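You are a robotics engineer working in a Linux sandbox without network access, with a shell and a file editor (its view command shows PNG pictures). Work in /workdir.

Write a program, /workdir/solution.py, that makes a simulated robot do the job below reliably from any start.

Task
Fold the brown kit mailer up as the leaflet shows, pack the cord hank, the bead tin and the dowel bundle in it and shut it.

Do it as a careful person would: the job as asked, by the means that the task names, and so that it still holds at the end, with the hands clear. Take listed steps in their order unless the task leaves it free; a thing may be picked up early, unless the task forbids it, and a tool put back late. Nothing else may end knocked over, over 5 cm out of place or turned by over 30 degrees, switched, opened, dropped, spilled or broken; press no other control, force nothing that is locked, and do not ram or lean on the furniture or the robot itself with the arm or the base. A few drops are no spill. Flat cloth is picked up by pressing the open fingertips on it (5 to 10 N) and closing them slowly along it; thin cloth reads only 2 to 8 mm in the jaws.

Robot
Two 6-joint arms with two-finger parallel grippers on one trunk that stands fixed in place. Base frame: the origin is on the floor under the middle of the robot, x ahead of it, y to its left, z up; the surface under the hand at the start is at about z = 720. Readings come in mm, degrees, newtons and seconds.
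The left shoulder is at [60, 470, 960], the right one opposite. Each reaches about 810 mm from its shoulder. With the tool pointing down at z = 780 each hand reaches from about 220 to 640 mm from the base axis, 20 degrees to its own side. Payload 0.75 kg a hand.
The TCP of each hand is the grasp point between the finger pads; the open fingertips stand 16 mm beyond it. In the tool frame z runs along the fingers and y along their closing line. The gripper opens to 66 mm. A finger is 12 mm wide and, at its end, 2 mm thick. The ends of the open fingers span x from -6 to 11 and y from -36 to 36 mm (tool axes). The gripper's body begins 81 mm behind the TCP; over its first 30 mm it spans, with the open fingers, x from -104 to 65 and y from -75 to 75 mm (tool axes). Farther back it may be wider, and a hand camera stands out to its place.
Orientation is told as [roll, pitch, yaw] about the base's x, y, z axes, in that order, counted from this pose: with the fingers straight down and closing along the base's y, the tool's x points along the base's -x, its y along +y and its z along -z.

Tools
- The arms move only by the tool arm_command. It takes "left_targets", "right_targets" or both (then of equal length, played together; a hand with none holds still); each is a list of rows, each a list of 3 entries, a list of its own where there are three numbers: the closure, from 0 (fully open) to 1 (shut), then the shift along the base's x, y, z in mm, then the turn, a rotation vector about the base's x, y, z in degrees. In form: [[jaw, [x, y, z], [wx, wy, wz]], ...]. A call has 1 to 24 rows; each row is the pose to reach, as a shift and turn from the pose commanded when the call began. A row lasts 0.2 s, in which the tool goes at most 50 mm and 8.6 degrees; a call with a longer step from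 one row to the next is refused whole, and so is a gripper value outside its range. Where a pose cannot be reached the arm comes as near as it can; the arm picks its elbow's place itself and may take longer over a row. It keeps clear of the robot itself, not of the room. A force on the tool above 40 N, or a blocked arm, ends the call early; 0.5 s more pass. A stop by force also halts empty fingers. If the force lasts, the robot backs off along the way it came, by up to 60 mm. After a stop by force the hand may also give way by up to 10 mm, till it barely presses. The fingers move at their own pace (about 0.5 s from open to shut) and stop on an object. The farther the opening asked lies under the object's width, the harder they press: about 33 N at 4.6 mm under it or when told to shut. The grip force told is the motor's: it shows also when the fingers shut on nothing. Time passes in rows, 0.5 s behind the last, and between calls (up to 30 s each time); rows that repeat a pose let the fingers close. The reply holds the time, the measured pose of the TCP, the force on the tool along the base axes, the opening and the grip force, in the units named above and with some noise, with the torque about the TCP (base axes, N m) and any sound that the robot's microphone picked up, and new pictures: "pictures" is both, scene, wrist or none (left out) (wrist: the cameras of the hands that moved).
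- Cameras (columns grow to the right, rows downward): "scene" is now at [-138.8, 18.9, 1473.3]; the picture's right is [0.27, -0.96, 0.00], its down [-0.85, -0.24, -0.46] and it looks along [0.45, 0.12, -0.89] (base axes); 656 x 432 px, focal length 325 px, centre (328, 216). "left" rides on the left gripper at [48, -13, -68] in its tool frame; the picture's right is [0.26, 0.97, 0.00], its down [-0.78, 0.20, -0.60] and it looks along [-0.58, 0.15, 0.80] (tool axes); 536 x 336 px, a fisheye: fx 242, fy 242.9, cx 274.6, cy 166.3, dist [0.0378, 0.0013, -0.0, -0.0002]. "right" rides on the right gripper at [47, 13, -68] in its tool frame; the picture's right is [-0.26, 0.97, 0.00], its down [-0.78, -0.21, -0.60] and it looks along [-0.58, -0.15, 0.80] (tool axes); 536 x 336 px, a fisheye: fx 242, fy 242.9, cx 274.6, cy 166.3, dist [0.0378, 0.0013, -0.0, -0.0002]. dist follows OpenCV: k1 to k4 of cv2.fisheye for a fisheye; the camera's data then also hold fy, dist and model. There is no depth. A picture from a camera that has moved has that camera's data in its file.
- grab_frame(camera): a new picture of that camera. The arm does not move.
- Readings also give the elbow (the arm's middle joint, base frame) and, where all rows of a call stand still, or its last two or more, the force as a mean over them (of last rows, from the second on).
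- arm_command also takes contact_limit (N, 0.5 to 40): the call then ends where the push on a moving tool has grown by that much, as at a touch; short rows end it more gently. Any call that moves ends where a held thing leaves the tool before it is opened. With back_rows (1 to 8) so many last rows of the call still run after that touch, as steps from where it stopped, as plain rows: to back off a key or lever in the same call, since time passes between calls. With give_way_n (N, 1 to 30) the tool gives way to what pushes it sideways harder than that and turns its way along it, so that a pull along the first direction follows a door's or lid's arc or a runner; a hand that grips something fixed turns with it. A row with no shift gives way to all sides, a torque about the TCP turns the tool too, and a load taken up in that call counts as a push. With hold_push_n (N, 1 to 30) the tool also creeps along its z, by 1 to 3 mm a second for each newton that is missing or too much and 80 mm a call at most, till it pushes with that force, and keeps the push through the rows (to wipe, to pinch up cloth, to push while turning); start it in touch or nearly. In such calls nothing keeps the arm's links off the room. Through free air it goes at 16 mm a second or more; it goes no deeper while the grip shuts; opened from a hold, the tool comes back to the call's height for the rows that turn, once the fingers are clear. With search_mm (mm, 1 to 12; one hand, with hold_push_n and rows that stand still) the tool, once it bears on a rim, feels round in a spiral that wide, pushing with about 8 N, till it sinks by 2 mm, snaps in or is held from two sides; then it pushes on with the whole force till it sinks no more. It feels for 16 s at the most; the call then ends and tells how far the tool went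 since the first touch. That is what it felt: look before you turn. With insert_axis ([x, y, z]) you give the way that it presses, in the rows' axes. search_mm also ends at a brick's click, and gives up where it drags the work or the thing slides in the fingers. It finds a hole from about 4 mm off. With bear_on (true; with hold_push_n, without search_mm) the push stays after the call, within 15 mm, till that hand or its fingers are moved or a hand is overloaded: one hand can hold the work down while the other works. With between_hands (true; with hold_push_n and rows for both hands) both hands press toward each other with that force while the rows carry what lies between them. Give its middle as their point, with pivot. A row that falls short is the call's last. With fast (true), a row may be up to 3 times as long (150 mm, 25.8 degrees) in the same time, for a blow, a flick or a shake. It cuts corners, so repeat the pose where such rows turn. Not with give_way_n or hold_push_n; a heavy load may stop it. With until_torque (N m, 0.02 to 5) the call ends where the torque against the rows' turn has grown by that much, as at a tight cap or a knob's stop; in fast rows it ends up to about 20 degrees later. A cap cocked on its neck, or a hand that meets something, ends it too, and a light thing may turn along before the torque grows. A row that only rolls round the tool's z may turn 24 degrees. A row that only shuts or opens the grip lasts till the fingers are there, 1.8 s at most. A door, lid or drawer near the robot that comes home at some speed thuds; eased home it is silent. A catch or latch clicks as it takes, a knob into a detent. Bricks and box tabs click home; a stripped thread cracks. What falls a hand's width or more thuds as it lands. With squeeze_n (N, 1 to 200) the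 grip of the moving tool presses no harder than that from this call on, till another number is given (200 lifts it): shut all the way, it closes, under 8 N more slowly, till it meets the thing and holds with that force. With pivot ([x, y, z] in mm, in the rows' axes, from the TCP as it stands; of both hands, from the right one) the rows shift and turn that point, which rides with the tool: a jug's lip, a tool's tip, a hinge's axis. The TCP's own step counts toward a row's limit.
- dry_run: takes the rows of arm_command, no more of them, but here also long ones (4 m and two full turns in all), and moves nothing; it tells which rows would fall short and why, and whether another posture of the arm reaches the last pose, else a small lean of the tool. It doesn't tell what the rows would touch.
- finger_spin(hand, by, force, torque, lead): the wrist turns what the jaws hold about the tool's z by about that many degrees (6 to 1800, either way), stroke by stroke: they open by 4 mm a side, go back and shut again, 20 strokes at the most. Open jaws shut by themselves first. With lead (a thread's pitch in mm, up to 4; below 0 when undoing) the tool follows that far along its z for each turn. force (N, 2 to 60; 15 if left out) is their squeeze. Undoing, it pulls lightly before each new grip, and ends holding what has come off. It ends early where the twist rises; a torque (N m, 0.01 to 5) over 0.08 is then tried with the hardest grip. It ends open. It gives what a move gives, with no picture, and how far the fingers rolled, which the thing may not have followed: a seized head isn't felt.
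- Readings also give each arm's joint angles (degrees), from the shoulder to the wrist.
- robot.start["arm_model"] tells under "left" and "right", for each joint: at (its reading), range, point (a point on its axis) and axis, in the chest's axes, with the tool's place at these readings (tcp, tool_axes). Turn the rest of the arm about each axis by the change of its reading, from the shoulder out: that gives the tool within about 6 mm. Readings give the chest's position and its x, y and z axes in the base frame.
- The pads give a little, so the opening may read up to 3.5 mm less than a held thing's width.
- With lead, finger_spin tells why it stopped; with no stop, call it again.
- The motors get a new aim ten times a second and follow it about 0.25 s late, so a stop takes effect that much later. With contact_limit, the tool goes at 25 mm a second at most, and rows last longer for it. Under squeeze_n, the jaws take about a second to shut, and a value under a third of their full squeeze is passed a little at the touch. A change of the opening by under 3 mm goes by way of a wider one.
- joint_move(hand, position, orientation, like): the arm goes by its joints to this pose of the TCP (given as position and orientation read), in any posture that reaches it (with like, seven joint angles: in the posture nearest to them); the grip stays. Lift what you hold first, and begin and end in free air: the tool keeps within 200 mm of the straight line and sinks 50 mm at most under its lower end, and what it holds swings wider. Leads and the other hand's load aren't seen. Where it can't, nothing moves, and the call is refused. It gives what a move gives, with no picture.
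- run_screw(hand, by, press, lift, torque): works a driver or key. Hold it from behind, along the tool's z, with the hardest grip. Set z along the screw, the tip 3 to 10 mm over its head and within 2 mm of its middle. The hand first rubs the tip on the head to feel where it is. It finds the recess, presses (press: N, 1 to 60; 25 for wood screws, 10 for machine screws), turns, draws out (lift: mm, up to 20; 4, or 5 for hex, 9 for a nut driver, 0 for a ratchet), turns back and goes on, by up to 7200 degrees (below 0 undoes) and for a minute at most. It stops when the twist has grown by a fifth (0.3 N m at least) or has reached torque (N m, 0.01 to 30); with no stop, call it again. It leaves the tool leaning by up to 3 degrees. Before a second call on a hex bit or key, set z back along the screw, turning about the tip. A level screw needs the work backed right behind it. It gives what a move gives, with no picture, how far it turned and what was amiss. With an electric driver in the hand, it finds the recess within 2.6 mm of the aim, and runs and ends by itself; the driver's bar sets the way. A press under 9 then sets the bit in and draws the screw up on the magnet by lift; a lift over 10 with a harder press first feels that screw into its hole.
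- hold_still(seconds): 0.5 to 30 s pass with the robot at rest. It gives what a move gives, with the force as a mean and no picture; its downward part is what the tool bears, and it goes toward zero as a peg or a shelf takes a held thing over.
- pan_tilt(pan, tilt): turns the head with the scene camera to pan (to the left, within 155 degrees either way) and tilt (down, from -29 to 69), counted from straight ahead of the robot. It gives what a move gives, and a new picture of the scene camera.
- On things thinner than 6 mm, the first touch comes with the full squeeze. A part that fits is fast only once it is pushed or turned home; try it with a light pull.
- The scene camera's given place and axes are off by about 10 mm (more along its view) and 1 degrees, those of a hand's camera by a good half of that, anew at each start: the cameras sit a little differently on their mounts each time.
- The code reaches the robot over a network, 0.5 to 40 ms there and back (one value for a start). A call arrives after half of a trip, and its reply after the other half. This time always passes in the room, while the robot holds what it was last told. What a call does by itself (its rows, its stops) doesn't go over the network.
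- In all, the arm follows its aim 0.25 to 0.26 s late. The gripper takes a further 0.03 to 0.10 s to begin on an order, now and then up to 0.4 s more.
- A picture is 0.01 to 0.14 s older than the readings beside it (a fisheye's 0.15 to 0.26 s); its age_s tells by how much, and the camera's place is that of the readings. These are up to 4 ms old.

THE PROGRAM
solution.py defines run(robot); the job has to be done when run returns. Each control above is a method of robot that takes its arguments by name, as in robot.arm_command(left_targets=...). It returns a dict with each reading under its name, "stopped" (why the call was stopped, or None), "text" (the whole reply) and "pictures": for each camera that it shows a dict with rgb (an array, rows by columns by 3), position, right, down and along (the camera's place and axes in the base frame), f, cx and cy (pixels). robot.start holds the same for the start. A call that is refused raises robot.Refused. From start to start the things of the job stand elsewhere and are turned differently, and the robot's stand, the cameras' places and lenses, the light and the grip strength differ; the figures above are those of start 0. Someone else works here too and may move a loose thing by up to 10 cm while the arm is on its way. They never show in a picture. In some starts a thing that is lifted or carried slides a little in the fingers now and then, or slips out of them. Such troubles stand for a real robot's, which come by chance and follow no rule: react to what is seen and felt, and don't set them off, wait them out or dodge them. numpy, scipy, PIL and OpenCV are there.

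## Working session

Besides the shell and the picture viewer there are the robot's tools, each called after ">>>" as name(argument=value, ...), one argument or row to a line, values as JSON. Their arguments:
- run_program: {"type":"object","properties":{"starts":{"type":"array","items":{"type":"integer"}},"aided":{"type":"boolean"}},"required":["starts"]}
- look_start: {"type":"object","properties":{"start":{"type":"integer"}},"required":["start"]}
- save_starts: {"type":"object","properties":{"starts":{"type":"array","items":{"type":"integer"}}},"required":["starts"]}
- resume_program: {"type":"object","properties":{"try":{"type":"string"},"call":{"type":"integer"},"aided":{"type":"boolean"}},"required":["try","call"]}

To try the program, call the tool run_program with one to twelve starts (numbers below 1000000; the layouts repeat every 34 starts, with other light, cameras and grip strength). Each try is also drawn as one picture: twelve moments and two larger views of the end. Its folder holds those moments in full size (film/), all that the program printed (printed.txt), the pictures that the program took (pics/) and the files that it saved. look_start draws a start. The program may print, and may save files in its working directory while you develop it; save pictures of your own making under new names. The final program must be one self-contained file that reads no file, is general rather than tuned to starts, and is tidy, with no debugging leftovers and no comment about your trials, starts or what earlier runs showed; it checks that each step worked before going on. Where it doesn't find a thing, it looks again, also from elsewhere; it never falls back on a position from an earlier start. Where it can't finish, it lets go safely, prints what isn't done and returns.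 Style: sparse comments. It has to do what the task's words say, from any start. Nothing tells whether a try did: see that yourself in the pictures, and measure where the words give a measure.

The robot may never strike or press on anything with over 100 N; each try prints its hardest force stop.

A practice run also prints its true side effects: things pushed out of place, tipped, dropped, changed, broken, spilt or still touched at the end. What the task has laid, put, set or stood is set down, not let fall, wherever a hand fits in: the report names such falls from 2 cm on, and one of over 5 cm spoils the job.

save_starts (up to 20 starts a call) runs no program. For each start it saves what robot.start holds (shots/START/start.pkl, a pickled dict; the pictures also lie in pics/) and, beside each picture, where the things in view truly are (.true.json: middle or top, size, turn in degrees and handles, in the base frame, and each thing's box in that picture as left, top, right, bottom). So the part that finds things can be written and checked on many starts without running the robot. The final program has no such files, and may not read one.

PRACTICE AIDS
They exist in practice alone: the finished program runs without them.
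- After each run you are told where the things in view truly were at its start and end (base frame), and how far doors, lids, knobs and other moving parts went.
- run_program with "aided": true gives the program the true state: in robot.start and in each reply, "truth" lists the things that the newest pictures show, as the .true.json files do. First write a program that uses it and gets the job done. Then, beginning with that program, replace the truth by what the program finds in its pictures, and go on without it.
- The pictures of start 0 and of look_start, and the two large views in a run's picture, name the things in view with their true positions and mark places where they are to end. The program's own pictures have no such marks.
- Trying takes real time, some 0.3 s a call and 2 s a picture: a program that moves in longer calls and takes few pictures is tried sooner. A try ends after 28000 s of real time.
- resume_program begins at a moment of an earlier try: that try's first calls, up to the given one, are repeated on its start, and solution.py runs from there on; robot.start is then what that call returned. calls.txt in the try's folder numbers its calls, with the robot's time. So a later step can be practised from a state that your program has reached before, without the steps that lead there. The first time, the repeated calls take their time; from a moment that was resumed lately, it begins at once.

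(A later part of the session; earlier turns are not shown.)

View /workdir/tmp/a.jpg

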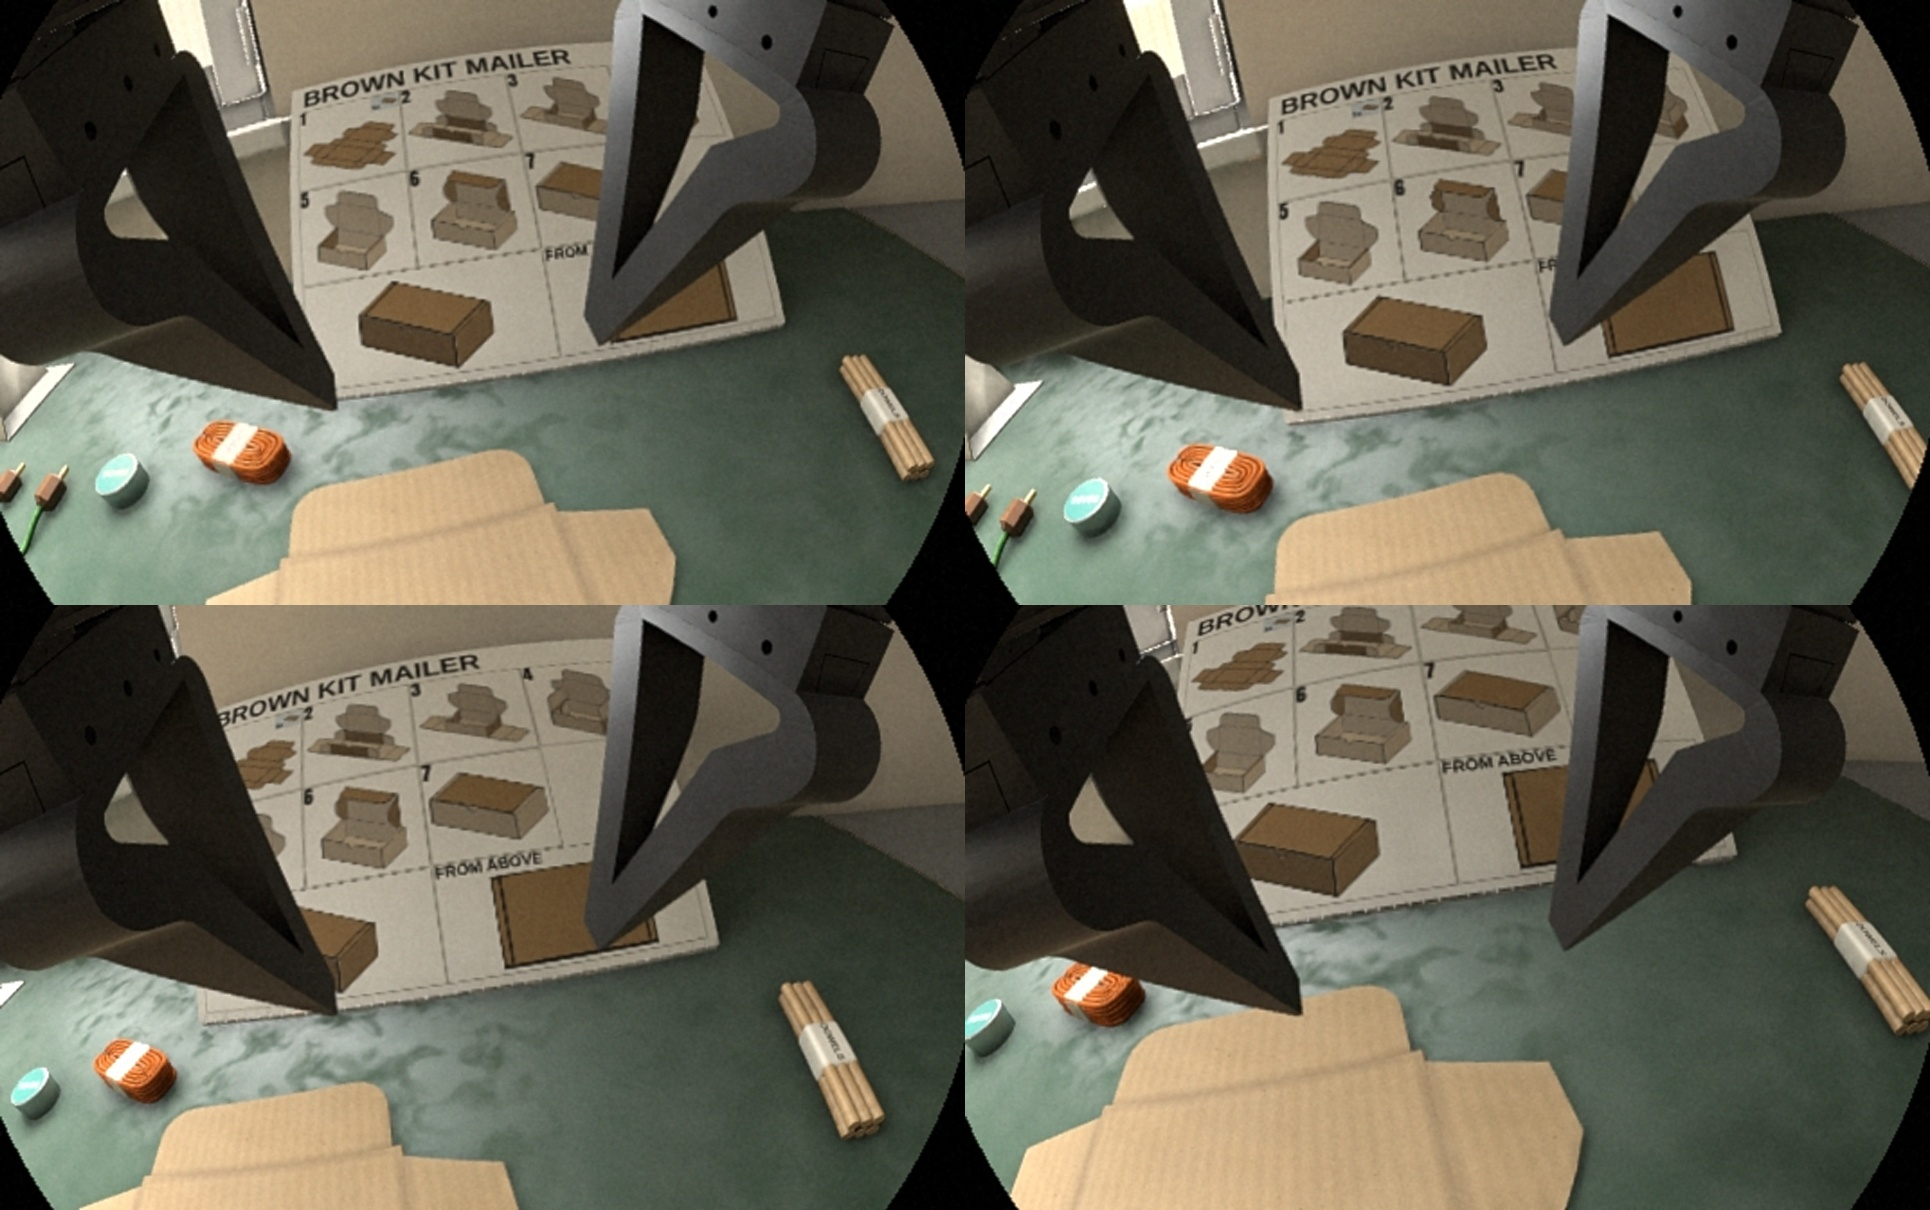

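View /workdir/tmp/b.jpg

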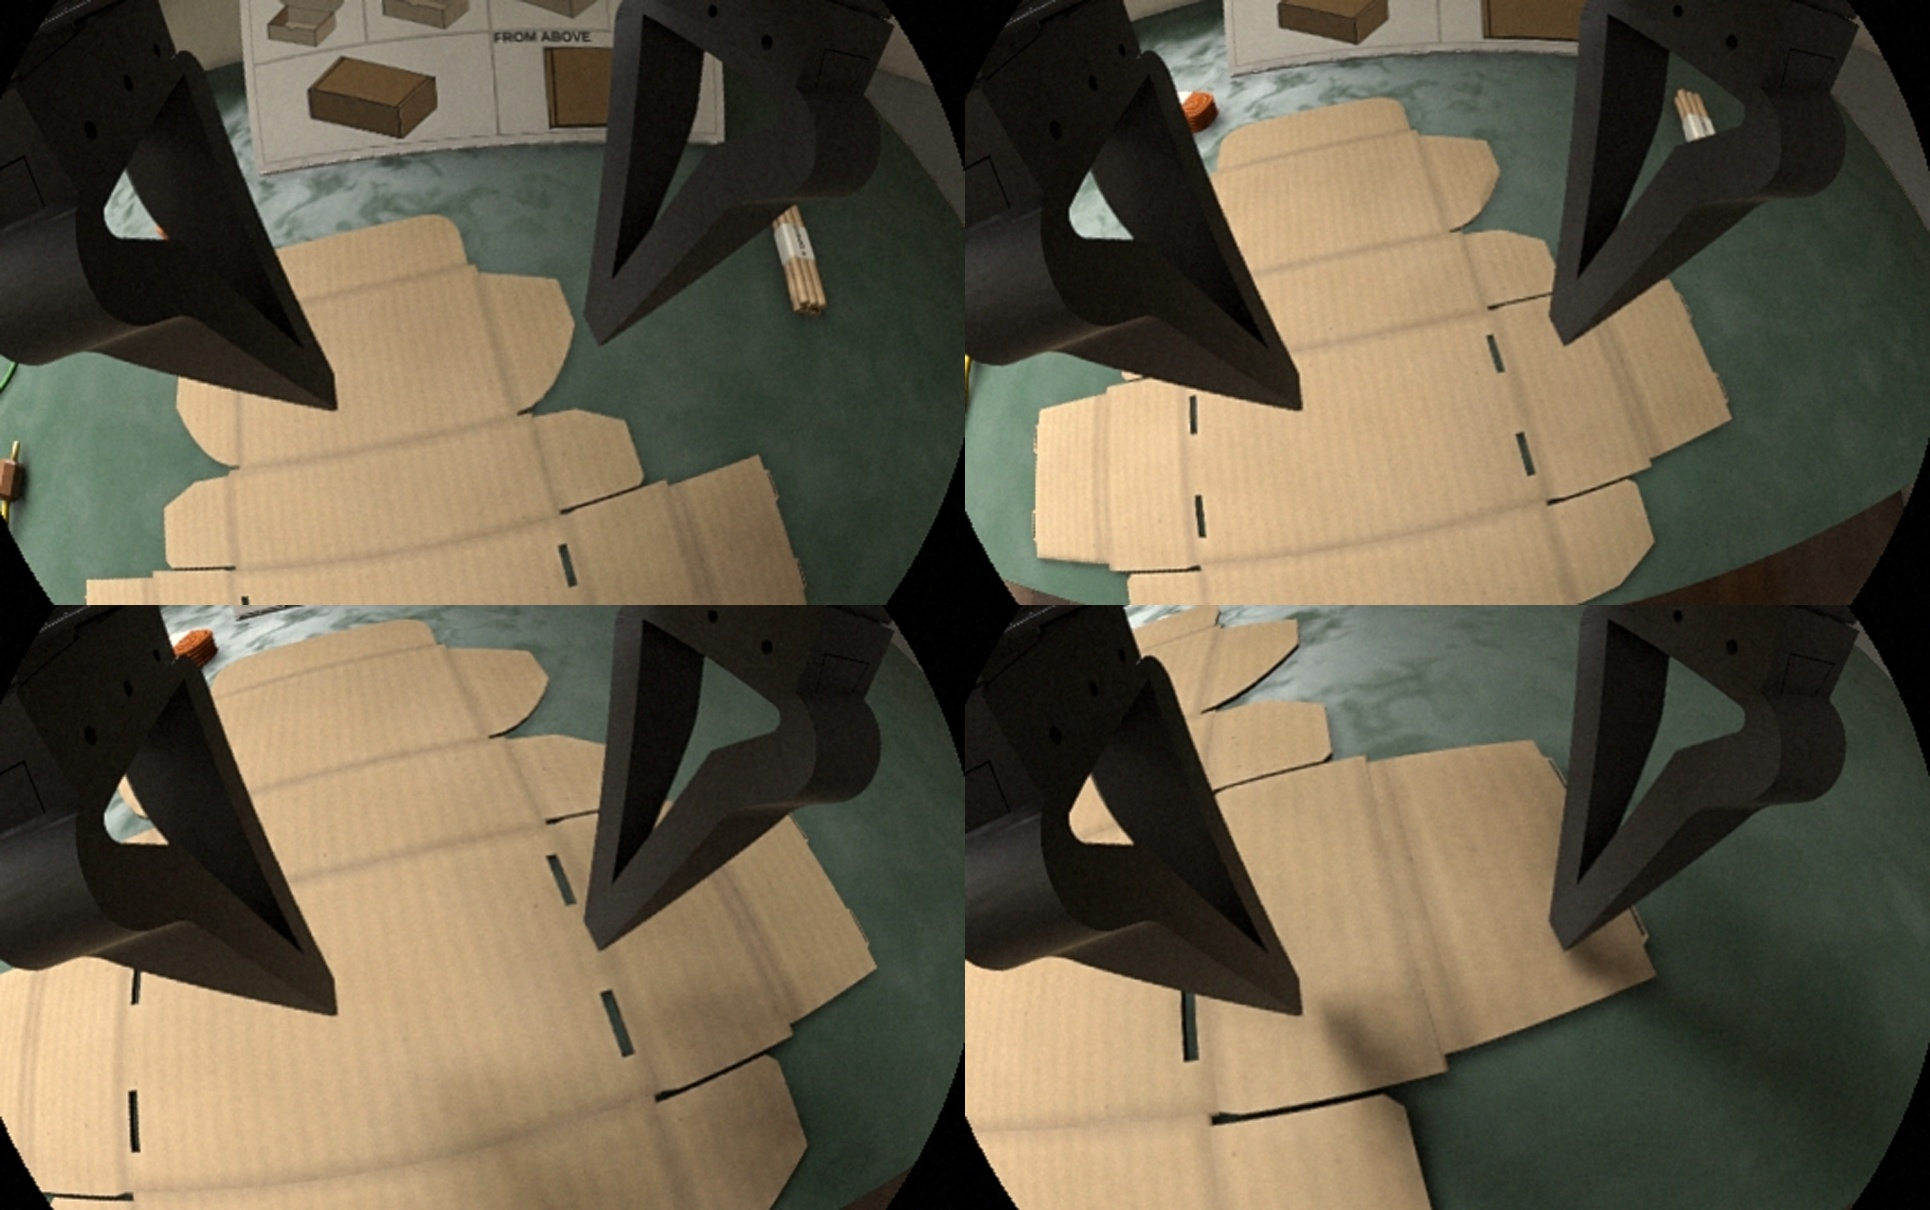

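```bash
cd /workdir; pip list 2>/dev/null | head -40; which gcc g++ cc; cat > tmp/rect.py <<'E'
import cv2,json,numpy as np,sys
from scipy.optimize import least_squares
from scipy.spatial.transform import Rotation as Rot
def cam(path):
    j=json.load(open(path[:-4]+'.json')); j['R']=np.array([j['right'],j['down'],j['along']]).T; j['p']=np.array(j['position']); return j
def proj(j,P,R=None,p=None):
    R=j['R'] if R is None else R; p=j['p'] if p is None else p
    X=(P-p)@R
    if 'dist' in j:
        r=np.hypot(X[...,0],X[...,1]); t=np.arctan2(r,X[...,2]); k=j['dist']
        td=t*(1+k[0]*t**2+k[1]*t**4+k[2]*t**6+k[3]*t**8); s=td/np.maximum(r,1e-9)
        return np.stack([j['f']*s*X[...,0]+j['cx'],j['fy']*s*X[...,1]+j['cy']],-1)
    return np.stack([j['f']*X[...,0]/X[...,2]+j['cx'],j['f']*X[...,1]/X[...,2]+j['cy']],-1)
def world(uv,c,yaw,z=723):
    a=np.radians(yaw); uv=np.asarray(uv,float)
    return np.stack([c[0]+uv[...,0]*np.cos(a)-uv[...,1]*np.sin(a),c[1]+uv[...,0]*np.sin(a)+uv[...,1]*np.cos(a),uv[...,0]*0+z],-1)
def rect(path,c,yaw,R=None,p=None,s=2.5,ur=(-140,290),vr=(-240,240)):
    j=cam(path); im=cv2.imread(path)
    u=np.arange(ur[1],ur[0],-1/s); v=np.arange(vr[1],vr[0],-1/s)
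    U,V=np.meshgrid(u,v,indexing='ij')
    q=proj(j,world(np.stack([U,V],-1),c,yaw),R,p).astype(np.float32)
    return cv2.remap(im,q[...,0],q[...,1],cv2.INTER_CUBIC)
if __name__=='__main__':
    o=rect('runs/003_start4/pics/008_right.png',(348,-2),8.4)
    cv2.imwrite('tmp/a.jpg',o)
    j=cam('runs/003_start4/pics/013_scene.png'); print(j)
E
python3 tmp/rect.py
```

```text
{'position': [-121.6, 7.9, 1489.3], 'right': [0.0919, -0.9958, 0.0], 'down': [-0.7719, -0.0713, -0.6317], 'along': [0.629, 0.0581, -0.7752], 'f': 275.5, 'cx': 328.0, 'cy': 216.0, 'age_s': 0.018, 'R': array([[ 0.0919, -0.7719,  0.629 ],
       [-0.9958, -0.0713,  0.0581],
       [ 0.    , -0.6317, -0.7752]]), 'p': array([-121.6,    7.9, 1489.3])}which: no gcc in (/usr/local/sbin:/usr/local/bin:/usr/sbin:/usr/bin:/sbin:/bin)
which: no g++ in (/usr/local/sbin:/usr/local/bin:/usr/sbin:/usr/bin:/sbin:/bin)
which: no cc in (/usr/local/sbin:/usr/local/bin:/usr/sbin:/usr/bin:/sbin:/bin)
```

View /workdir/tmp/a.jpg

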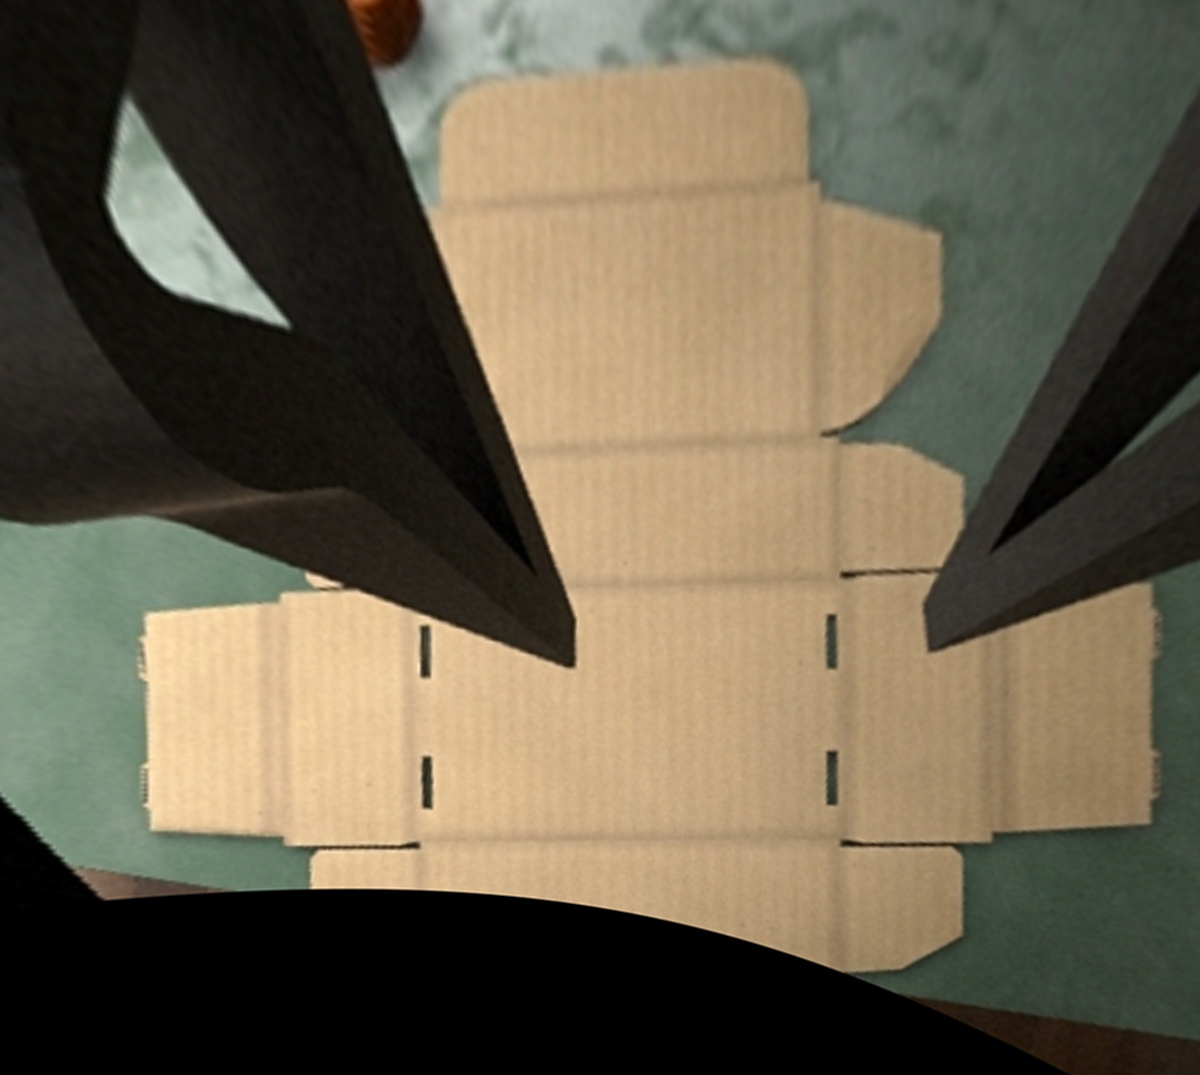

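```bash
mkdir -p /workdir/dev; cd /workdir; cat > dev/base.py <<'E'
import numpy as np, cv2, pickle, time
from scipy.spatial.transform import Rotation as Rot
from scipy.optimize import least_squares
np.set_printoptions(precision=1,suppress=True,linewidth=170)
R0=np.diag([-1.,1,-1])
SIDE={'left':1,'right':-1}
def rpy(o): return Rot.from_euler('xyz',o,degrees=True).as_matrix()@R0
def torpy(R): return Rot.from_matrix(R@R0).as_euler('xyz',degrees=True)
def rv(w): return Rot.from_rotvec(w,degrees=True).as_matrix()
def vr(R): return Rot.from_matrix(R).as_rotvec(degrees=True)
def unit(v): v=np.asarray(v,float); return v/np.linalg.norm(v)
def Rz(a): return rv([0,0,a])
def Ry(a): return rv([0,a,0])
def Rx(a): return rv([a,0,0])
LO=np.array([-175,-104,2,-175,-105,-175.]); HI=np.array([175,70,178,175,126,175.])
def chain(h,q):
    s=SIDE[h]; o=np.array([60,470.*s,960]); pts=[o,o]
    R=Rz(-s*q[0]); ax=[np.array([0,0,-s*1.]),R[:,1]]
    R=R@Ry(q[1]); o=o+R@[60,0,300]; pts.append(o); ax.append(R[:,1])
    R=R@Ry(q[2]); o=o+R@[0,0,300]; pts+=[o,o,o]; ax.append(-s*R[:,2])
    R=R@Rz(-s*q[3]); ax.append(R[:,1])
    R=R@Ry(q[4]); ax.append(-s*R[:,2])
    R=R@Rz(-s*q[5])
    return o+200*R[:,2],R,np.array(pts),np.array(ax)
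def ik(h,p,R):
    s=SIDE[h]; w=p-200*R[:,2]-[60,470.*s,960]
    az=np.degrees(np.arctan2(w[1],w[0])); r=np.hypot(w[0],w[1]); d=np.hypot(r,w[2]); a=np.hypot(60,300)
    if d>a+300-1e-6: return None
    e=np.degrees(np.arctan2(r,w[2]))
    q1=e-np.degrees(np.arccos((a*a+d*d-9e4)/(2*a*d)))-11.31
    f=e+np.degrees(np.arccos((9e4+d*d-a*a)/(600*d)))
    M=(Rz(az)@Ry(f)).T@R
    q3=np.degrees(np.arctan2(M[1,2],M[0,2])); q4=np.degrees(np.arccos(np.clip(M[2,2],-1,1))); q5=np.degrees(np.arctan2(M[2,1],-M[2,0]))
    return np.array([-s*az,q1,f-q1,-s*q3,q4,-s*q5])
def margin(h,p,R):
    q=ik(h,p,R)
    return -99 if q is None else min((q-LO).min(),(HI-q).min())
def joints(r,h): return np.delete(np.array(r[h+'_joint angles'],float),2)
def jac(h,q):
    p,R,pts,ax=chain(h,q)
    return np.vstack([np.cross(ax,p-pts).T/1000,ax.T])
def project(c,P,R,p):
    X=(P-p)@R
    if 'dist' in c:
        r=np.hypot(X[...,0],X[...,1]); t=np.arctan2(r,X[...,2]); k=c['dist']
        s=t*(1+k[0]*t**2+k[1]*t**4+k[2]*t**6+k[3]*t**8)/np.maximum(r,1e-9)
        return np.stack([c['f']*s*X[...,0]+c['cx'],c['fy']*s*X[...,1]+c['cy']],-1)
    return np.stack([c['f']*X[...,0]/X[...,2]+c['cx'],c['f']*X[...,1]/X[...,2]+c['cy']],-1)
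def rays(c,q):
    q=np.asarray(q,float); x=(q[...,0]-c['cx'])/c['f']; y=(q[...,1]-c['cy'])/c.get('fy',c['f'])
    if 'dist' not in c:
        d=np.stack([x,y,np.ones_like(x)],-1); return d/np.linalg.norm(d,axis=-1,keepdims=True)
    r=np.maximum(np.hypot(x,y),1e-9); t=r.copy(); k=c['dist']
    for _ in range(8): t=r/(1+k[0]*t**2+k[1]*t**4+k[2]*t**6+k[3]*t**8)
    return np.stack([np.sin(t)*x/r,np.sin(t)*y/r,np.cos(t)],-1)
def campose(c):
    return Rot.from_matrix(np.array([c['right'],c['down'],c['along']],float).T).as_matrix(),np.array(c['position'],float)
E
cat > tmp/t1.py <<'E'
exec(open('dev/base.py').read())
for s in (0,1,2,3):
  d=pickle.load(open(f'shots/{s}/start.pkl','rb'))
  for h in SIDE:
    q=joints(d,h); p,R,_,_=chain(h,q)
    print(h,q,p-d[h+'_position'],vr(R@rpy(d[h+'_orientation']).T),ik(h,np.array(d[h+'_position']),rpy(d[h+'_orientation'])))
    c=d['pictures'][h]; Rc,pc=campose(c); Rt=rpy(d[h+'_orientation'])
    print('   ',Rt.T@(pc-d[h+'_position']),vr(Rt.T@Rc),c['f'],c['fy'],c['cx'],c['cy'],c['dist'].tolist(),c['rgb'].shape)
print(ik('right',np.array([516.0, -21.3, 895.9]),rpy([0.1, -24.4, 10.3])))
E
python3 tmp/t1.py
```

```text
left [27.   1.3 92.8  0.  86.8 26.9] [ 0.3 -0.  -0.2] [0.  0.1 0. ] [27.   1.2 92.9 -0.  86.7 26.9]
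    [ 46.8 -12.7 -67.7] [-31.1 -23.9  72.5] 242.0 242.9 274.6 166.3 [0.0378, 0.0013, -0.0, -0.0002] (336, 536, 3)
right [46.2 28.8 67.8  0.  84.5 45.9] [ 0.5  0.2 -0.4] [0.  0.1 0.1] [46.3 28.6 68.  -0.1 84.4 46.1]
    [ 48.2  12.4 -68. ] [-25.7 -33.3 100.8] 242.0 242.9 274.6 166.3 [0.0378, 0.0013, -0.0, -0.0002] (336, 536, 3)
left [41.1  9.2 84.9  0.  86.8 40.9] [ 0.4 -0.3  0.2] [-0.1 -0.   0. ] [41.1  9.2 85.  -0.1 86.8 40.9]
    [ 47.  -12.8 -67.9] [-31.2 -24.   72.4] 242.0 242.9 274.6 166.3 [0.0378, 0.0013, -0.0, -0.0002] (336, 536, 3)
right [60.9 18.5 69.2  0.  93.3 60.6] [ 0.5  0.3 -0.9] [-0.1 -0.  -0. ] [60.9 18.4 69.2  0.  93.3 60.6]
    [ 48.1  13.  -67.8] [-25.7 -33.4 100.8] 242.0 242.9 274.6 166.3 [0.0378, 0.0013, -0.0, -0.0002] (336, 536, 3)
left [41.5 10.4 81.6  0.  88.8 41.2] [ 0.  -0.4 -0.2] [-0.1  0.  -0.1] [41.5 10.4 81.6 -0.1 88.9 41.3]
    [ 47.2 -12.6 -67.7] [-31.2 -24.   72.5] 242.0 242.9 274.6 166.3 [0.0378, 0.0013, -0.0, -0.0002] (336, 536, 3)
right [53.6 24.3 71.5  0.  85.3 53.2] [ 0.1  0.2 -0.7] [-0.1  0.1  0.1] [53.6 24.2 71.6  0.  85.3 53.3]
    [ 48.3  13.  -67.7] [-25.7 -33.3 100.8] 242.0 242.9 274.6 166.3 [0.0378, 0.0013, -0.0, -0.0002] (336, 536, 3)
left [18.4 13.2 92.   0.  75.6 18.2] [ 0.2 -0.3  0.1] [ 0.  -0.  -0.1] [18.3 13.2 92.1  0.1 75.6 18.2]
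    [ 48.1 -12.1 -68. ] [-31.3 -24.   72.4] 242.0 242.9 274.6 166.3 [0.0378, 0.0013, -0.0, -0.0002] (336, 536, 3)
right [63.5 33.6 62.7  0.  84.8 63.3] [ 0.2  0.2 -0.7] [ 0. -0. -0.] [63.5 33.5 62.7 -0.  84.9 63.3]
    [ 47.1  12.1 -67.7] [-25.8 -33.3 100.7] 242.0 242.9 274.6 166.3 [0.0378, 0.0013, -0.0, -0.0002] (336, 536, 3)
[ 49.2  52.1  41.4 -16.2  67.7  42.5]
```

```bash
cd /workdir; cat > dev/hands.py <<'E'
def tool(z,y):
    z=unit(z); y=np.asarray(y,float); y=unit(y-z*(y@z)); return np.array([np.cross(y,z),y,z]).T
class Hands:
    def __init__(s,robot):
        s.r=robot; s.last=robot.start; s.log=[]
        s.p={h:s.pos(h) for h in SIDE}; s.R={h:s.rot(h) for h in SIDE}
        s.j={h:float(np.clip(1-robot.start[h+'_finger_gap']/66,0,1)) for h in SIDE}
    def pos(s,h): return np.array(s.last[h+'_position'],float)
    def rot(s,h): return rpy(s.last[h+'_orientation'])
    def force(s,h): return np.array(s.last.get(h+'_mean force',s.last[h+'_contact_force']),float)
    def path(s,paths,step=30,turn=6,rest=2,pictures='none',**kw):
        """paths: hand -> list of (p,R,jaw); all of the same length"""
        cur={h:(s.p[h],s.R[h],s.j[h]) for h in paths}; dense={h:[] for h in paths}
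        for i in range(len(next(iter(paths.values())))):
            n=1
            for h in paths:
                p,R,j=paths[h][i]; n=max(n,np.linalg.norm(p-cur[h][0])/step,np.linalg.norm(vr(R@cur[h][1].T))/turn)
            n=int(np.ceil(n-1e-6))
            for h in paths:
                p,R,j=paths[h][i]; p0,R0_,j0=cur[h]; j=j0 if j is None else j; w=vr(R@R0_.T); p=np.array(p,float)
                dense[h]+=[(p0+(p-p0)*k/n,rv(w*k/n)@R0_,j0+(j-j0)*k/n) for k in range(1,n+1)]; cur[h]=(p,R,j)
        for h in paths: dense[h]+=[dense[h][-1]]*rest
        N=len(dense[h])
        for a in range(0,N,24):
            b=min(N,a+24)
            rows={h+'_targets':[[float(j),(p-s.p[h]).tolist(),vr(R@s.R[h].T).tolist()] for p,R,j in dense[h][a:b]] for h in paths}
            s.last=r=s.r.arm_command(**rows,pictures=pictures if b==N else 'none',**kw)
            extra=[l for l in r['text'].split('\n') if not l.startswith(('left_','right_','chest','head','clock','right joints','left joints'))]
            if extra: print('  !!',extra)
            for h in paths: s.p[h],s.R[h],s.j[h]=dense[h][b-1]
            if r['stopped']:
                print('  stopped',r['stopped'])
                for h in paths: s.p[h],s.R[h]=s.pos(h),s.rot(h)
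                break
        s.log.append((dict(s.p),dict(s.R),r))
        return r
    def go(s,h,p,R=None,jaw=None,**kw):
        R=s.R[h] if R is None else R
        m=margin(h,np.array(p,float),R)
        if m<0: print('unreachable',h,p,torpy(R),m); return None
        return s.path({h:[(np.array(p,float),R,jaw)]},**kw)
    def save(s): pickle.dump(s.log,open('log.pkl','wb'))
def thing(r,name):
    for t in r['truth']:
        if t['name']==name: return t
def boxframe(r):
    t=thing(r,'brown kit mailer'); return np.array(t['centre'][:2]+[720.]),Rz(t['yaw']+90)
E
cat > dev/e1.py <<'E'
def run(robot):
    H=Hands(robot); c,B=boxframe(robot.start); rng=np.random.default_rng(int(c[0]))
    home={h:np.array([330,330.*SIDE[h],950]) for h in SIDE}
    H.path({h:[(home[h],R0,0)] for h in SIDE})
    for h in SIDE:
        s=SIDE[h]; n=0
        while n<10:
            p=c+B@[rng.uniform(-60,100),s*rng.uniform(-20,150),rng.uniform(70,200)]
            R=B@Rx(-s*rng.uniform(0,45))@Ry(rng.uniform(-15,20))@Rz(-s*rng.choice([0,90])+rng.uniform(-25,25))@R0
            if margin(h,p,R)<8: continue
            Rc,pc=campose(H.last['pictures'][h]) if False else (None,None)
            d=R@[-.58,.15*s,.8]; pc=p+R@[48,0,-68]; hit=B.T@(pc+d*(720-pc[2])/d[2]-c)
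            if not(-50<hit[0]<150 and abs(hit[1])<90): continue
            w=p-200*R[:,2]
            if w[0]<200: continue
            r=H.go(h,p,R,pictures='wrist'); n+=1
            print(h,p,torpy(R),H.pos(h)-p,vr(H.rot(h)@R.T),H.force(h))
        H.go(h,home[h],R0)
    if abs(c[0]-348)<1:
        RL=Rx(-50)@Rz(-90)@R0
        for yaw,jaw in ((0,0),(0,1),(90,1),(90,0),(180,0),(-90,0),(45,1)):
            H.go('right',[350,-120,860],Rz(yaw)@R0,jaw)
            H.go('left',[350,60,900],RL,pictures='both')
    H.save()
E
cat > build.sh <<'E'
#!/bin/bash
cd /workdir/dev; cat "$@" > ../solution.py; python3 -m py_compile ../solution.py
E
chmod +x build.sh; ./build.sh base.py hands.py e1.py
```

```text
(no output)
```

>>> run_program(
  starts=[4,8],
  aided=true,
)

```text
start 4: the program ran to its end; ended at 98 s after 38 calls; force stops 0; side effects: none; picture: runs/004_start4/film.png
truly, at the start (base frame, mm): brown kit mailer middle [348.0, -2.0, 721.0], turned -82.0 degrees; cord hank middle [635.0, 168.0, 730.0], turned 73.0 degrees; brown kit mailer inside top [352.0, -1.0, 723.0], turned -82.0 degrees; bead tin middle [604.0, 278.0, 730.0], turned 96.0 degrees; dowel bundle middle [568.0, -299.0, 728.0], turned 166.0 degrees; brown kit mailer left inner wall middle [320.0, 183.0, 721.0], turned to 0.0 degrees (shut 90.0, open 0.0); yellow cord peg middle [427.0, 317.0, 730.0], turned -90.0 degrees; brown kit mailer left wall top middle [325.0, 152.0, 721.0], turned to 0.0 degrees (shut 90.0, open 0.0); brown kit mailer left back ear middle [412.0, 123.0, 721.0], turned to 0.0 degrees (shut 90.0, open 0.0); brown kit mailer left outer wall middle [330.0, 120.0, 721.0], turned to -0.0 degrees (shut 90.0, open 0.0); brown kit mailer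 right front ear middle [284.0, -126.0, 721.0], turned to -0.0 degrees (shut 90.0, open 0.0); brown kit mailer right outer wall middle [366.0, -123.0, 721.0], turned to -0.0 degrees (shut 90.0, open 0.0); brown kit mailer right wall top middle [371.0, -155.0, 721.0], turned to 0.0 degrees (shut 90.0, open 0.0); brown kit mailer right inner wall middle [375.0, -186.0, 721.0], turned to 0.0 degrees (shut 90.0, open 0.0); brown kit mailer left lid wing middle [496.0, 125.0, 721.0], turned to 0.0 degrees (shut 90.0, open 0.0); yellow swag cord middle [339.0, 385.0, 724.0]
truly, at the end (base frame, mm): brown kit mailer middle [348.0, -2.0, 721.0], turned -82.0 degrees; brown kit mailer inside top [352.0, -1.0, 723.0], turned -82.0 degrees; dowel bundle middle [568.0, -299.0, 728.0], turned 166.0 degrees; brown kit mailer right outer wall middle [366.0, -123.0, 721.0], turned to -0.0 degrees (shut 90.0, open 0.0); brown kit mailer right wall top middle [371.0, -155.0, 721.0], turned to 0.0 degrees (shut 90.0, open 0.0); brown kit mailer right front ear middle [284.0, -126.0, 721.0], turned to -0.0 degrees (shut 90.0, open 0.0); brown kit mailer right inner wall middle [375.0, -186.0, 721.0], turned to 0.0 degrees (shut 90.0, open 0.0); brown kit mailer right back ear middle [445.0, -102.0, 721.0], turned to 0.0 degrees (shut 90.0, open 0.0); brown kit mailer left outer wall middle [330.0, 120.0, 721.0], turned to -0.0 degrees (shut 90.0, open 0.0); brown kit mailer front wall middle [266.0, -14.0, 721.0], turned to 0.0 degrees (shut 90.0, open 0.0); brown kit mailer left back ear middle [412.0, 123.0, 721.0], turned to 0.0 degrees (shut 90.0, open 0.0); brown kit mailer left wall top middle [325.0, 152.0, 721.0], turned to 0.0 degrees (shut 90.0, open 0.0); brown kit mailer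 back wall middle [430.0, 11.0, 721.0], turned to -0.0 degrees (shut 90.0, open 0.0); brown kit mailer left front ear middle [250.0, 99.0, 721.0], turned to -0.0 degrees (shut 90.0, open 0.0); brown kit mailer left inner wall middle [320.0, 183.0, 721.0], turned to 0.0 degrees (shut 90.0, open 0.0); brown kit mailer right lid wing middle [526.0, -79.0, 721.0], turned to 0.0 degrees (shut 90.0, open 0.0)
truly, parts that move: brown kit mailer left inner wall turns from 90 (shut) to 0 (open) degrees: 0 at the start, 0 to 0 on the way, 0 at the end; brown kit mailer left wall top turns from 90 (shut) to 0 (open) degrees: 0 at the start, 0 to 0 on the way, 0 at the end; brown kit mailer left back ear turns from 90 (shut) to 0 (open) degrees: 0 at the start, 0 to 0 on the way, 0 at the end; brown kit mailer left outer wall turns from 90 (shut) to 0 (open) degrees: -0 at the start, -0 to -0 on the way, -0 at the end; brown kit mailer right front ear turns from 90 (shut) to 0 (open) degrees: -0 at the start, -0 to -0 on the way, -0 at the end; brown kit mailer right outer wall turns from 90 (shut) to 0 (open) degrees: -0 at the start, -0 to -0 on the way, -0 at the end; brown kit mailer right wall top turns from 90 (shut) to 0 (open) degrees: 0 at the start, 0 to 0 on the way, 0 at the end; brown kit mailer right inner wall turns from 90 (shut) to 0 (open) degrees: 0 at the start, 0 to 0 on the way, 0 at the end
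left [310.   81.5 842.1] [-28.   12.3   7.8] [-1.   2.9  0.7] [0.4 0.1 0.5] [-5.3  6.2  2.6]
left [427.2  94.5 825.4] [  5.2  -0.7 -93.3] [-3.6  4.4  0. ] [0.2 2.1 0.3] [-8.   8.9  2.3]
left [396.6  69.7 842.7] [-17.2 -16.5 -62.2] [ -4.    2.4 -11.6] [ 0.5  1.8 -0. ] [10.6 -9.3 -3.7]
left [311.1 141.2 839.8] [-17.2 -10.8 -81.7] [ 0.6  2.4 -4.7] [0.1 1.6 0.4] [ 7.3 -6.8 -5. ]
left [374.3  87.  819.9] [-12.  -12.  -66.6] [-1.7  5.5  0. ] [-0.   1.4  0. ] [-6.7  6.8  2.1]
left [293.8 -15.9 891.6] [-11.7  15.1  15.6] [-1.   3.8 -2.3] [ 0.5 -0.6  0.2] [-7.2 10.9 -0.4]
left [326.    9.4 839.8] [ 1.5 13.1 26.2] [-1.8  2.8 -0.8] [ 0.4 -0.5 -0.1] [-8.3 12.3  0.2]
left [289.   81.5 834.4] [-17.9   3.9 -16.6] [-2.1  2.  -7.4] [1.  0.8 0.2] [ 7.  -9.2 -3.8]
left [406.8 119.7 799.3] [ -1.4  -2.4 -85.1] [-3.4  1.8  0.4] [-0.2  1.3  0.3] [-7.9  7.9  1.5]
left [304.9  12.  849.9] [-43.2   8.3   4.3] [-1.3  3.1 -8.5] [1.  0.5 0.2] [ 6.5 -7.6 -4.9]
right [381.8   8.4 815.3] [38.9 -6.  34.1] [-3.1 -4.4 -1.2] [-0.5  0.8 -0.5] [-8.6 -8.2  2.3]
right [318.3 -46.4 819.3] [-13.   -7.   75.4] [-1.3 -3.4 -8.2] [-0.7  1.6  0.4] [ 6.  11.3 -4.2]
right [363.4 -75.3 826.2] [28.6  1.   5.3] [-4.1 -1.4 -8.1] [-0.4  0.8 -0. ] [ 8.5  7.6 -4.8]
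right [ 429.  -126.3  799.7] [ 12.2 -18.7 104.7] [-3.9 -1.4  0. ] [-0.4  1.9 -0.2] [-10.9  -7.    1.8]
right [412.6   3.7 818.7] [17.4 -2.6 13.2] [-2.  -4.2 -2.5] [ 0.1  0.3 -0.2] [-10.2 -11.5   0.8]
right [328.9 -22.5 865.2] [ 27.7 -10.5  11. ] [-0.5 -3.8 -9.1] [-0.9  0.9 -0.2] [ 7.1  8.8 -3.3]
right [300.  -78.  919.1] [24.4 -1.5 30.1] [ -3.4  -4.3 -11. ] [-0.8  1.4 -0.1] [-1.2  0.1 -5.6]
right [ 416.  -127.8  834.9] [39.9  7.4 30.9] [-3.4 -3.6 -1.3] [-0.   0.7 -0.7] [-9.9 -5.3  1.5]
right [ 327.  -131.8  864.1] [ -5.4 -22.6  78.3] [-1.  -1.4 -5.2] [-0.6  1.8  0.6] [ 7.3  6.7 -2.8]
right [438.9 -38.3 801.1] [ 11.9 -24.6  90.6] [-4.9 -3.  -1.6] [-0.4  1.7  0.3] [-9.8 -7.8  1.9]
  !! ['right hand out of reach, approached as far as the arm can: row 9 (row 9: joint 6 at its end (1 is at the shoulder); short by 2.0 mm and 7.0 degrees)']
  !! ['right hand out of reach, approached as far as the arm can: row 1 (row 1: joint 6 at its end (1 is at the shoulder); short by 1.0 mm and 5.0 degrees)']

start 8: the program ran to its end; ended at 66 s after 23 calls; force stops 0; side effects: none; picture: runs/004_start8/film.png
truly, at the start (base frame, mm): brown kit mailer middle [310.0, -10.0, 721.0], turned -99.0 degrees; cord hank middle [454.0, 370.0, 730.0], turned -153.0 degrees; brown kit mailer inside top [314.0, -11.0, 723.0], turned -99.0 degrees; bead tin middle [410.0, 267.0, 730.0], turned 68.0 degrees; dowel bundle middle [435.0, -277.0, 728.0], turned 140.0 degrees; brown kit mailer right outer wall middle [292.0, -132.0, 721.0], turned to -0.0 degrees (shut 90.0, open 0.0); brown kit mailer right front ear middle [212.0, -111.0, 721.0], turned to -0.0 degrees (shut 90.0, open 0.0); brown kit mailer front wall middle [228.0, 2.0, 721.0], turned to 0.0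 degrees (shut 90.0, open 0.0); brown kit mailer right wall top middle [287.0, -164.0, 721.0], turned to 0.0 degrees (shut 90.0, open 0.0); brown kit mailer right back ear middle [374.0, -135.0, 721.0], turned to 0.0 degrees (shut 90.0, open 0.0); brown kit mailer back wall middle [392.0, -23.0, 721.0], turned to -0.0 degrees (shut 90.0, open 0.0); brown kit mailer right inner wall middle [282.0, -195.0, 721.0], turned to 0.0 degrees (shut 90.0, open 0.0); brown kit mailer left outer wall middle [328.0, 111.0, 721.0], turned to -0.0 degrees (shut 90.0, open 0.0); brown kit mailer left front ear middle [246.0, 114.0, 721.0], turned to -0.0 degrees (shut 90.0, open 0.0); brown kit mailer right lid wing middle [458.0, -137.0, 721.0], turned to 0.0 degrees (shut 90.0, open 0.0); brown kit mailer lid middle [472.0, -35.0, 721.0], turned to -0.0 degrees (shut 90.0, open 0.0)
truly, at the end (base frame, mm): brown kit mailer middle [310.0, -10.0, 721.0], turned -99.0 degrees; cord hank middle [454.0, 370.0, 730.0], turned -153.0 degrees; brown kit mailer inside top [314.0, -11.0, 723.0], turned -99.0 degrees; bead tin middle [410.0, 267.0, 730.0], turned 68.0 degrees; dowel bundle middle [435.0, -277.0, 728.0], turned 140.0 degrees; yellow cord peg middle [327.0, 417.0, 730.0], turned -90.0 degrees; brown kit mailer right inner wall middle [282.0, -195.0, 721.0], turned to 0.0 degrees (shut 90.0, open 0.0); brown kit mailer left inner wall middle [338.0, 174.0, 721.0], turned to 0.0 degrees (shut 90.0, open 0.0); yellow swag cord middle [239.0, 485.0, 724.0]; brown kit mailer right wall top middle [287.0, -164.0, 721.0], turned to 0.0 degrees (shut 90.0, open 0.0); brown kit mailer left wall top middle [333.0, 143.0, 721.0], turned to 0.0 degrees (shut 90.0, open 0.0); green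 swag cord middle [422.0, 510.0, 725.0]; green cord peg middle [492.0, 468.0, 730.0], turned -90.0 degrees; brown kit mailer right back ear middle [374.0, -135.0, 721.0], turned to 0.0 degrees (shut 90.0, open 0.0); brown kit mailer right outer wall middle [292.0, -132.0, 721.0], turned to -0.0 degrees (shut 90.0, open 0.0); yellow cord peg middle [327.0, 553.0, 730.0], turned -90.0 degrees
truly, parts that move: brown kit mailer right outer wall turns from 90 (shut) to 0 (open) degrees: -0 at the start, -0 to -0 on the way, -0 at the end; brown kit mailer right front ear turns from 90 (shut) to 0 (open) degrees: -0 at the start, -0 to -0 on the way, -0 at the end; brown kit mailer front wall turns from 90 (shut) to 0 (open) degrees: 0 at the start, 0 to 0 on the way, 0 at the end; brown kit mailer right wall top turns from 90 (shut) to 0 (open) degrees: 0 at the start, 0 to 0 on the way, 0 at the end; brown kit mailer right back ear turns from 90 (shut) to 0 (open) degrees: 0 at the start, 0 to 0 on the way, 0 at the end; brown kit mailer back wall turns from 90 (shut) to 0 (open) degrees: -0 at the start, -0 to -0 on the way, -0 at the end; brown kit mailer right inner wall turns from 90 (shut) to 0 (open) degrees: 0 at the start, 0 to 0 on the way, 0 at the end; brown kit mailer left outer wall turns from 90 (shut) to 0 (open) degrees: -0 at the start, -0 to -0 on the way, -0 at the end
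left [367.1  33.9 792.1] [-11.7   2.9  -5.7] [-3.   3.8 -1.3] [ 0.5 -0.3  0.2] [-6.8  8.   1.9]
left [337.6  71.5 806.7] [-17.5   6.9 -31.1] [ -4.1   3.8 -11.3] [0.9 0.5 0.4] [ 7.9 -8.7 -5.7]
left [325.7  -1.  917.9] [-9.3  6.3  8.7] [-1.6  2.6 -5.3] [0.9 0.  0. ] [-4.2  6.  -2.1]
left [313.5 124.6 900.3] [ -5.    1.1 -77.4] [-1.7  1.3 -7.3] [0.7 1.5 0.1] [ 7.5 -9.4 -1.6]
left [287.9   8.8 913.6] [-34.6   8.6 -13. ] [ 0.7  2.8 -3.8] [ 0.6 -0.3  0.4] [ 3.2 -3.3  1. ]
left [356.4 113.8 860.5] [-28.5   6.9 -26.1] [-1.   2.2  1.5] [-0.2  0.3  0.7] [-3.3  2.1  1.8]
left [358.4  54.2 803.5] [-20.6   6.7  -0.8] [-3.7  3.2 -1.2] [0.5 0.1 0. ] [-5.9  6.6  2.8]
left [265.5  -8.  866.8] [-16.5 -17.4 -27.8] [ -2.1   2.7 -13.4] [1.1 0.5 0.1] [ 4.6 -9.8 -3.5]
left [359.7  44.7 830.1] [-17.4 -12.  -98.1] [-3.3  2.7 -1.9] [0.2 1.3 0.5] [-8.4  9.   1. ]
left [348.7  68.8 822.6] [-24.5  -5.6  -1.6] [-2.9  3.3 -9.7] [0.9 0.6 0.2] [ 6.9 -8.  -4.9]
right [346.2 -64.7 834.2] [-2.9 -7.1 59.6] [-2.3 -3.5  1.1] [ 0.1  1.4 -0.1] [-4.7 -6.5  2.1]
right [ 327.6 -138.1  814.7] [ 30.3 -12.6   7.5] [-2.9  0.6 -2.5] [0.  0.9 0.2] [ 6.   5.3 -5. ]
right [ 303.7 -121.   791.5] [33.3  1.7 15.4] [-3.3 -1.2  4.2] [ 0.3 -0.  -0.3] [-5.3 -3.8  2.2]
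right [312.7 -67.6 894.2] [24.8 16.2 -3.3] [-0.  -3.  -5.5] [-0.8  0.5 -0.7] [-0.2  0.2 -4.4]
right [ 254.8 -102.7  856.7] [ 38.  -13.2   1.3] [-0.1 -0.4 -0.2] [-0.1  0.1 -0.1] [ 4.2  6.1 -3.8]
right [ 345.2 -109.1  798.7] [ 25.1   0.3 -13.4] [-2.3 -1.7  2.2] [ 0.4 -0.1 -0.1] [-5.2 -4.6  1.9]
right [ 345.6 -149.   868.6] [  8.5 -12.6  67.3] [-4.7 -2.2 -7.5] [-0.7  2.5 -0.2] [ 0.6  0.9 -6. ]
right [291.6  -3.7 905.6] [ 20.1  -7.5 -30.7] [-0.5 -3.2 -0.1] [-0.5 -0.5 -0.2] [-3.2 -8.4 -0. ]
right [ 273.2 -140.4  803.3] [ -8.6 -16.2  97.4] [-0.5 -0.4  2.5] [-0.6  1.6  0.6] [ 2.6  3.7 -0.2]
right [ 356.2 -152.2  823.6] [ 2.2 -9.  75. ] [-1.6 -0.6  2.6] [0.2 1.4 0.3] [-5.4 -5.   1.4]
```

```bash
cd /workdir; ls runs/004_start4 runs/004_start8; cat > tmp/t2.py <<'E'
exec(open('dev/base.py').read())
L=pickle.load(open('runs/004_start4/log.pkl','rb'))
P=[r for _,_,r in L if r.get('pictures') and 'scene' in r['pictures']]
ims=[r['pictures']['left']['rgb'][::-1,::-1,::-1] for r in P][:6]
ims=[(255*(i/255.)**0.6).astype(np.uint8) for i in ims]
cv2.imwrite('tmp/a.jpg',np.vstack([np.hstack(ims[:3]),np.hstack(ims[3:6])]))
ims=[cv2.resize(r['pictures']['scene']['rgb'][90:270,260:460,::-1],None,fx=2.6,fy=2.6,interpolation=cv2.INTER_CUBIC) for r in P][:6]
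ims=[(255*(i/255.)**0.6).astype(np.uint8) for i in ims]
cv2.imwrite('tmp/b.jpg',np.vstack([np.hstack(ims[:3]),np.hstack(ims[3:6])]))
E
python3 tmp/t2.py
```

```text
runs/004_start4:
calls.txt
film
film.png
log.pkl
pics
printed.txt
solution.py

runs/004_start8:
calls.txt
film
film.png
log.pkl
pics
printed.txt
solution.py
```

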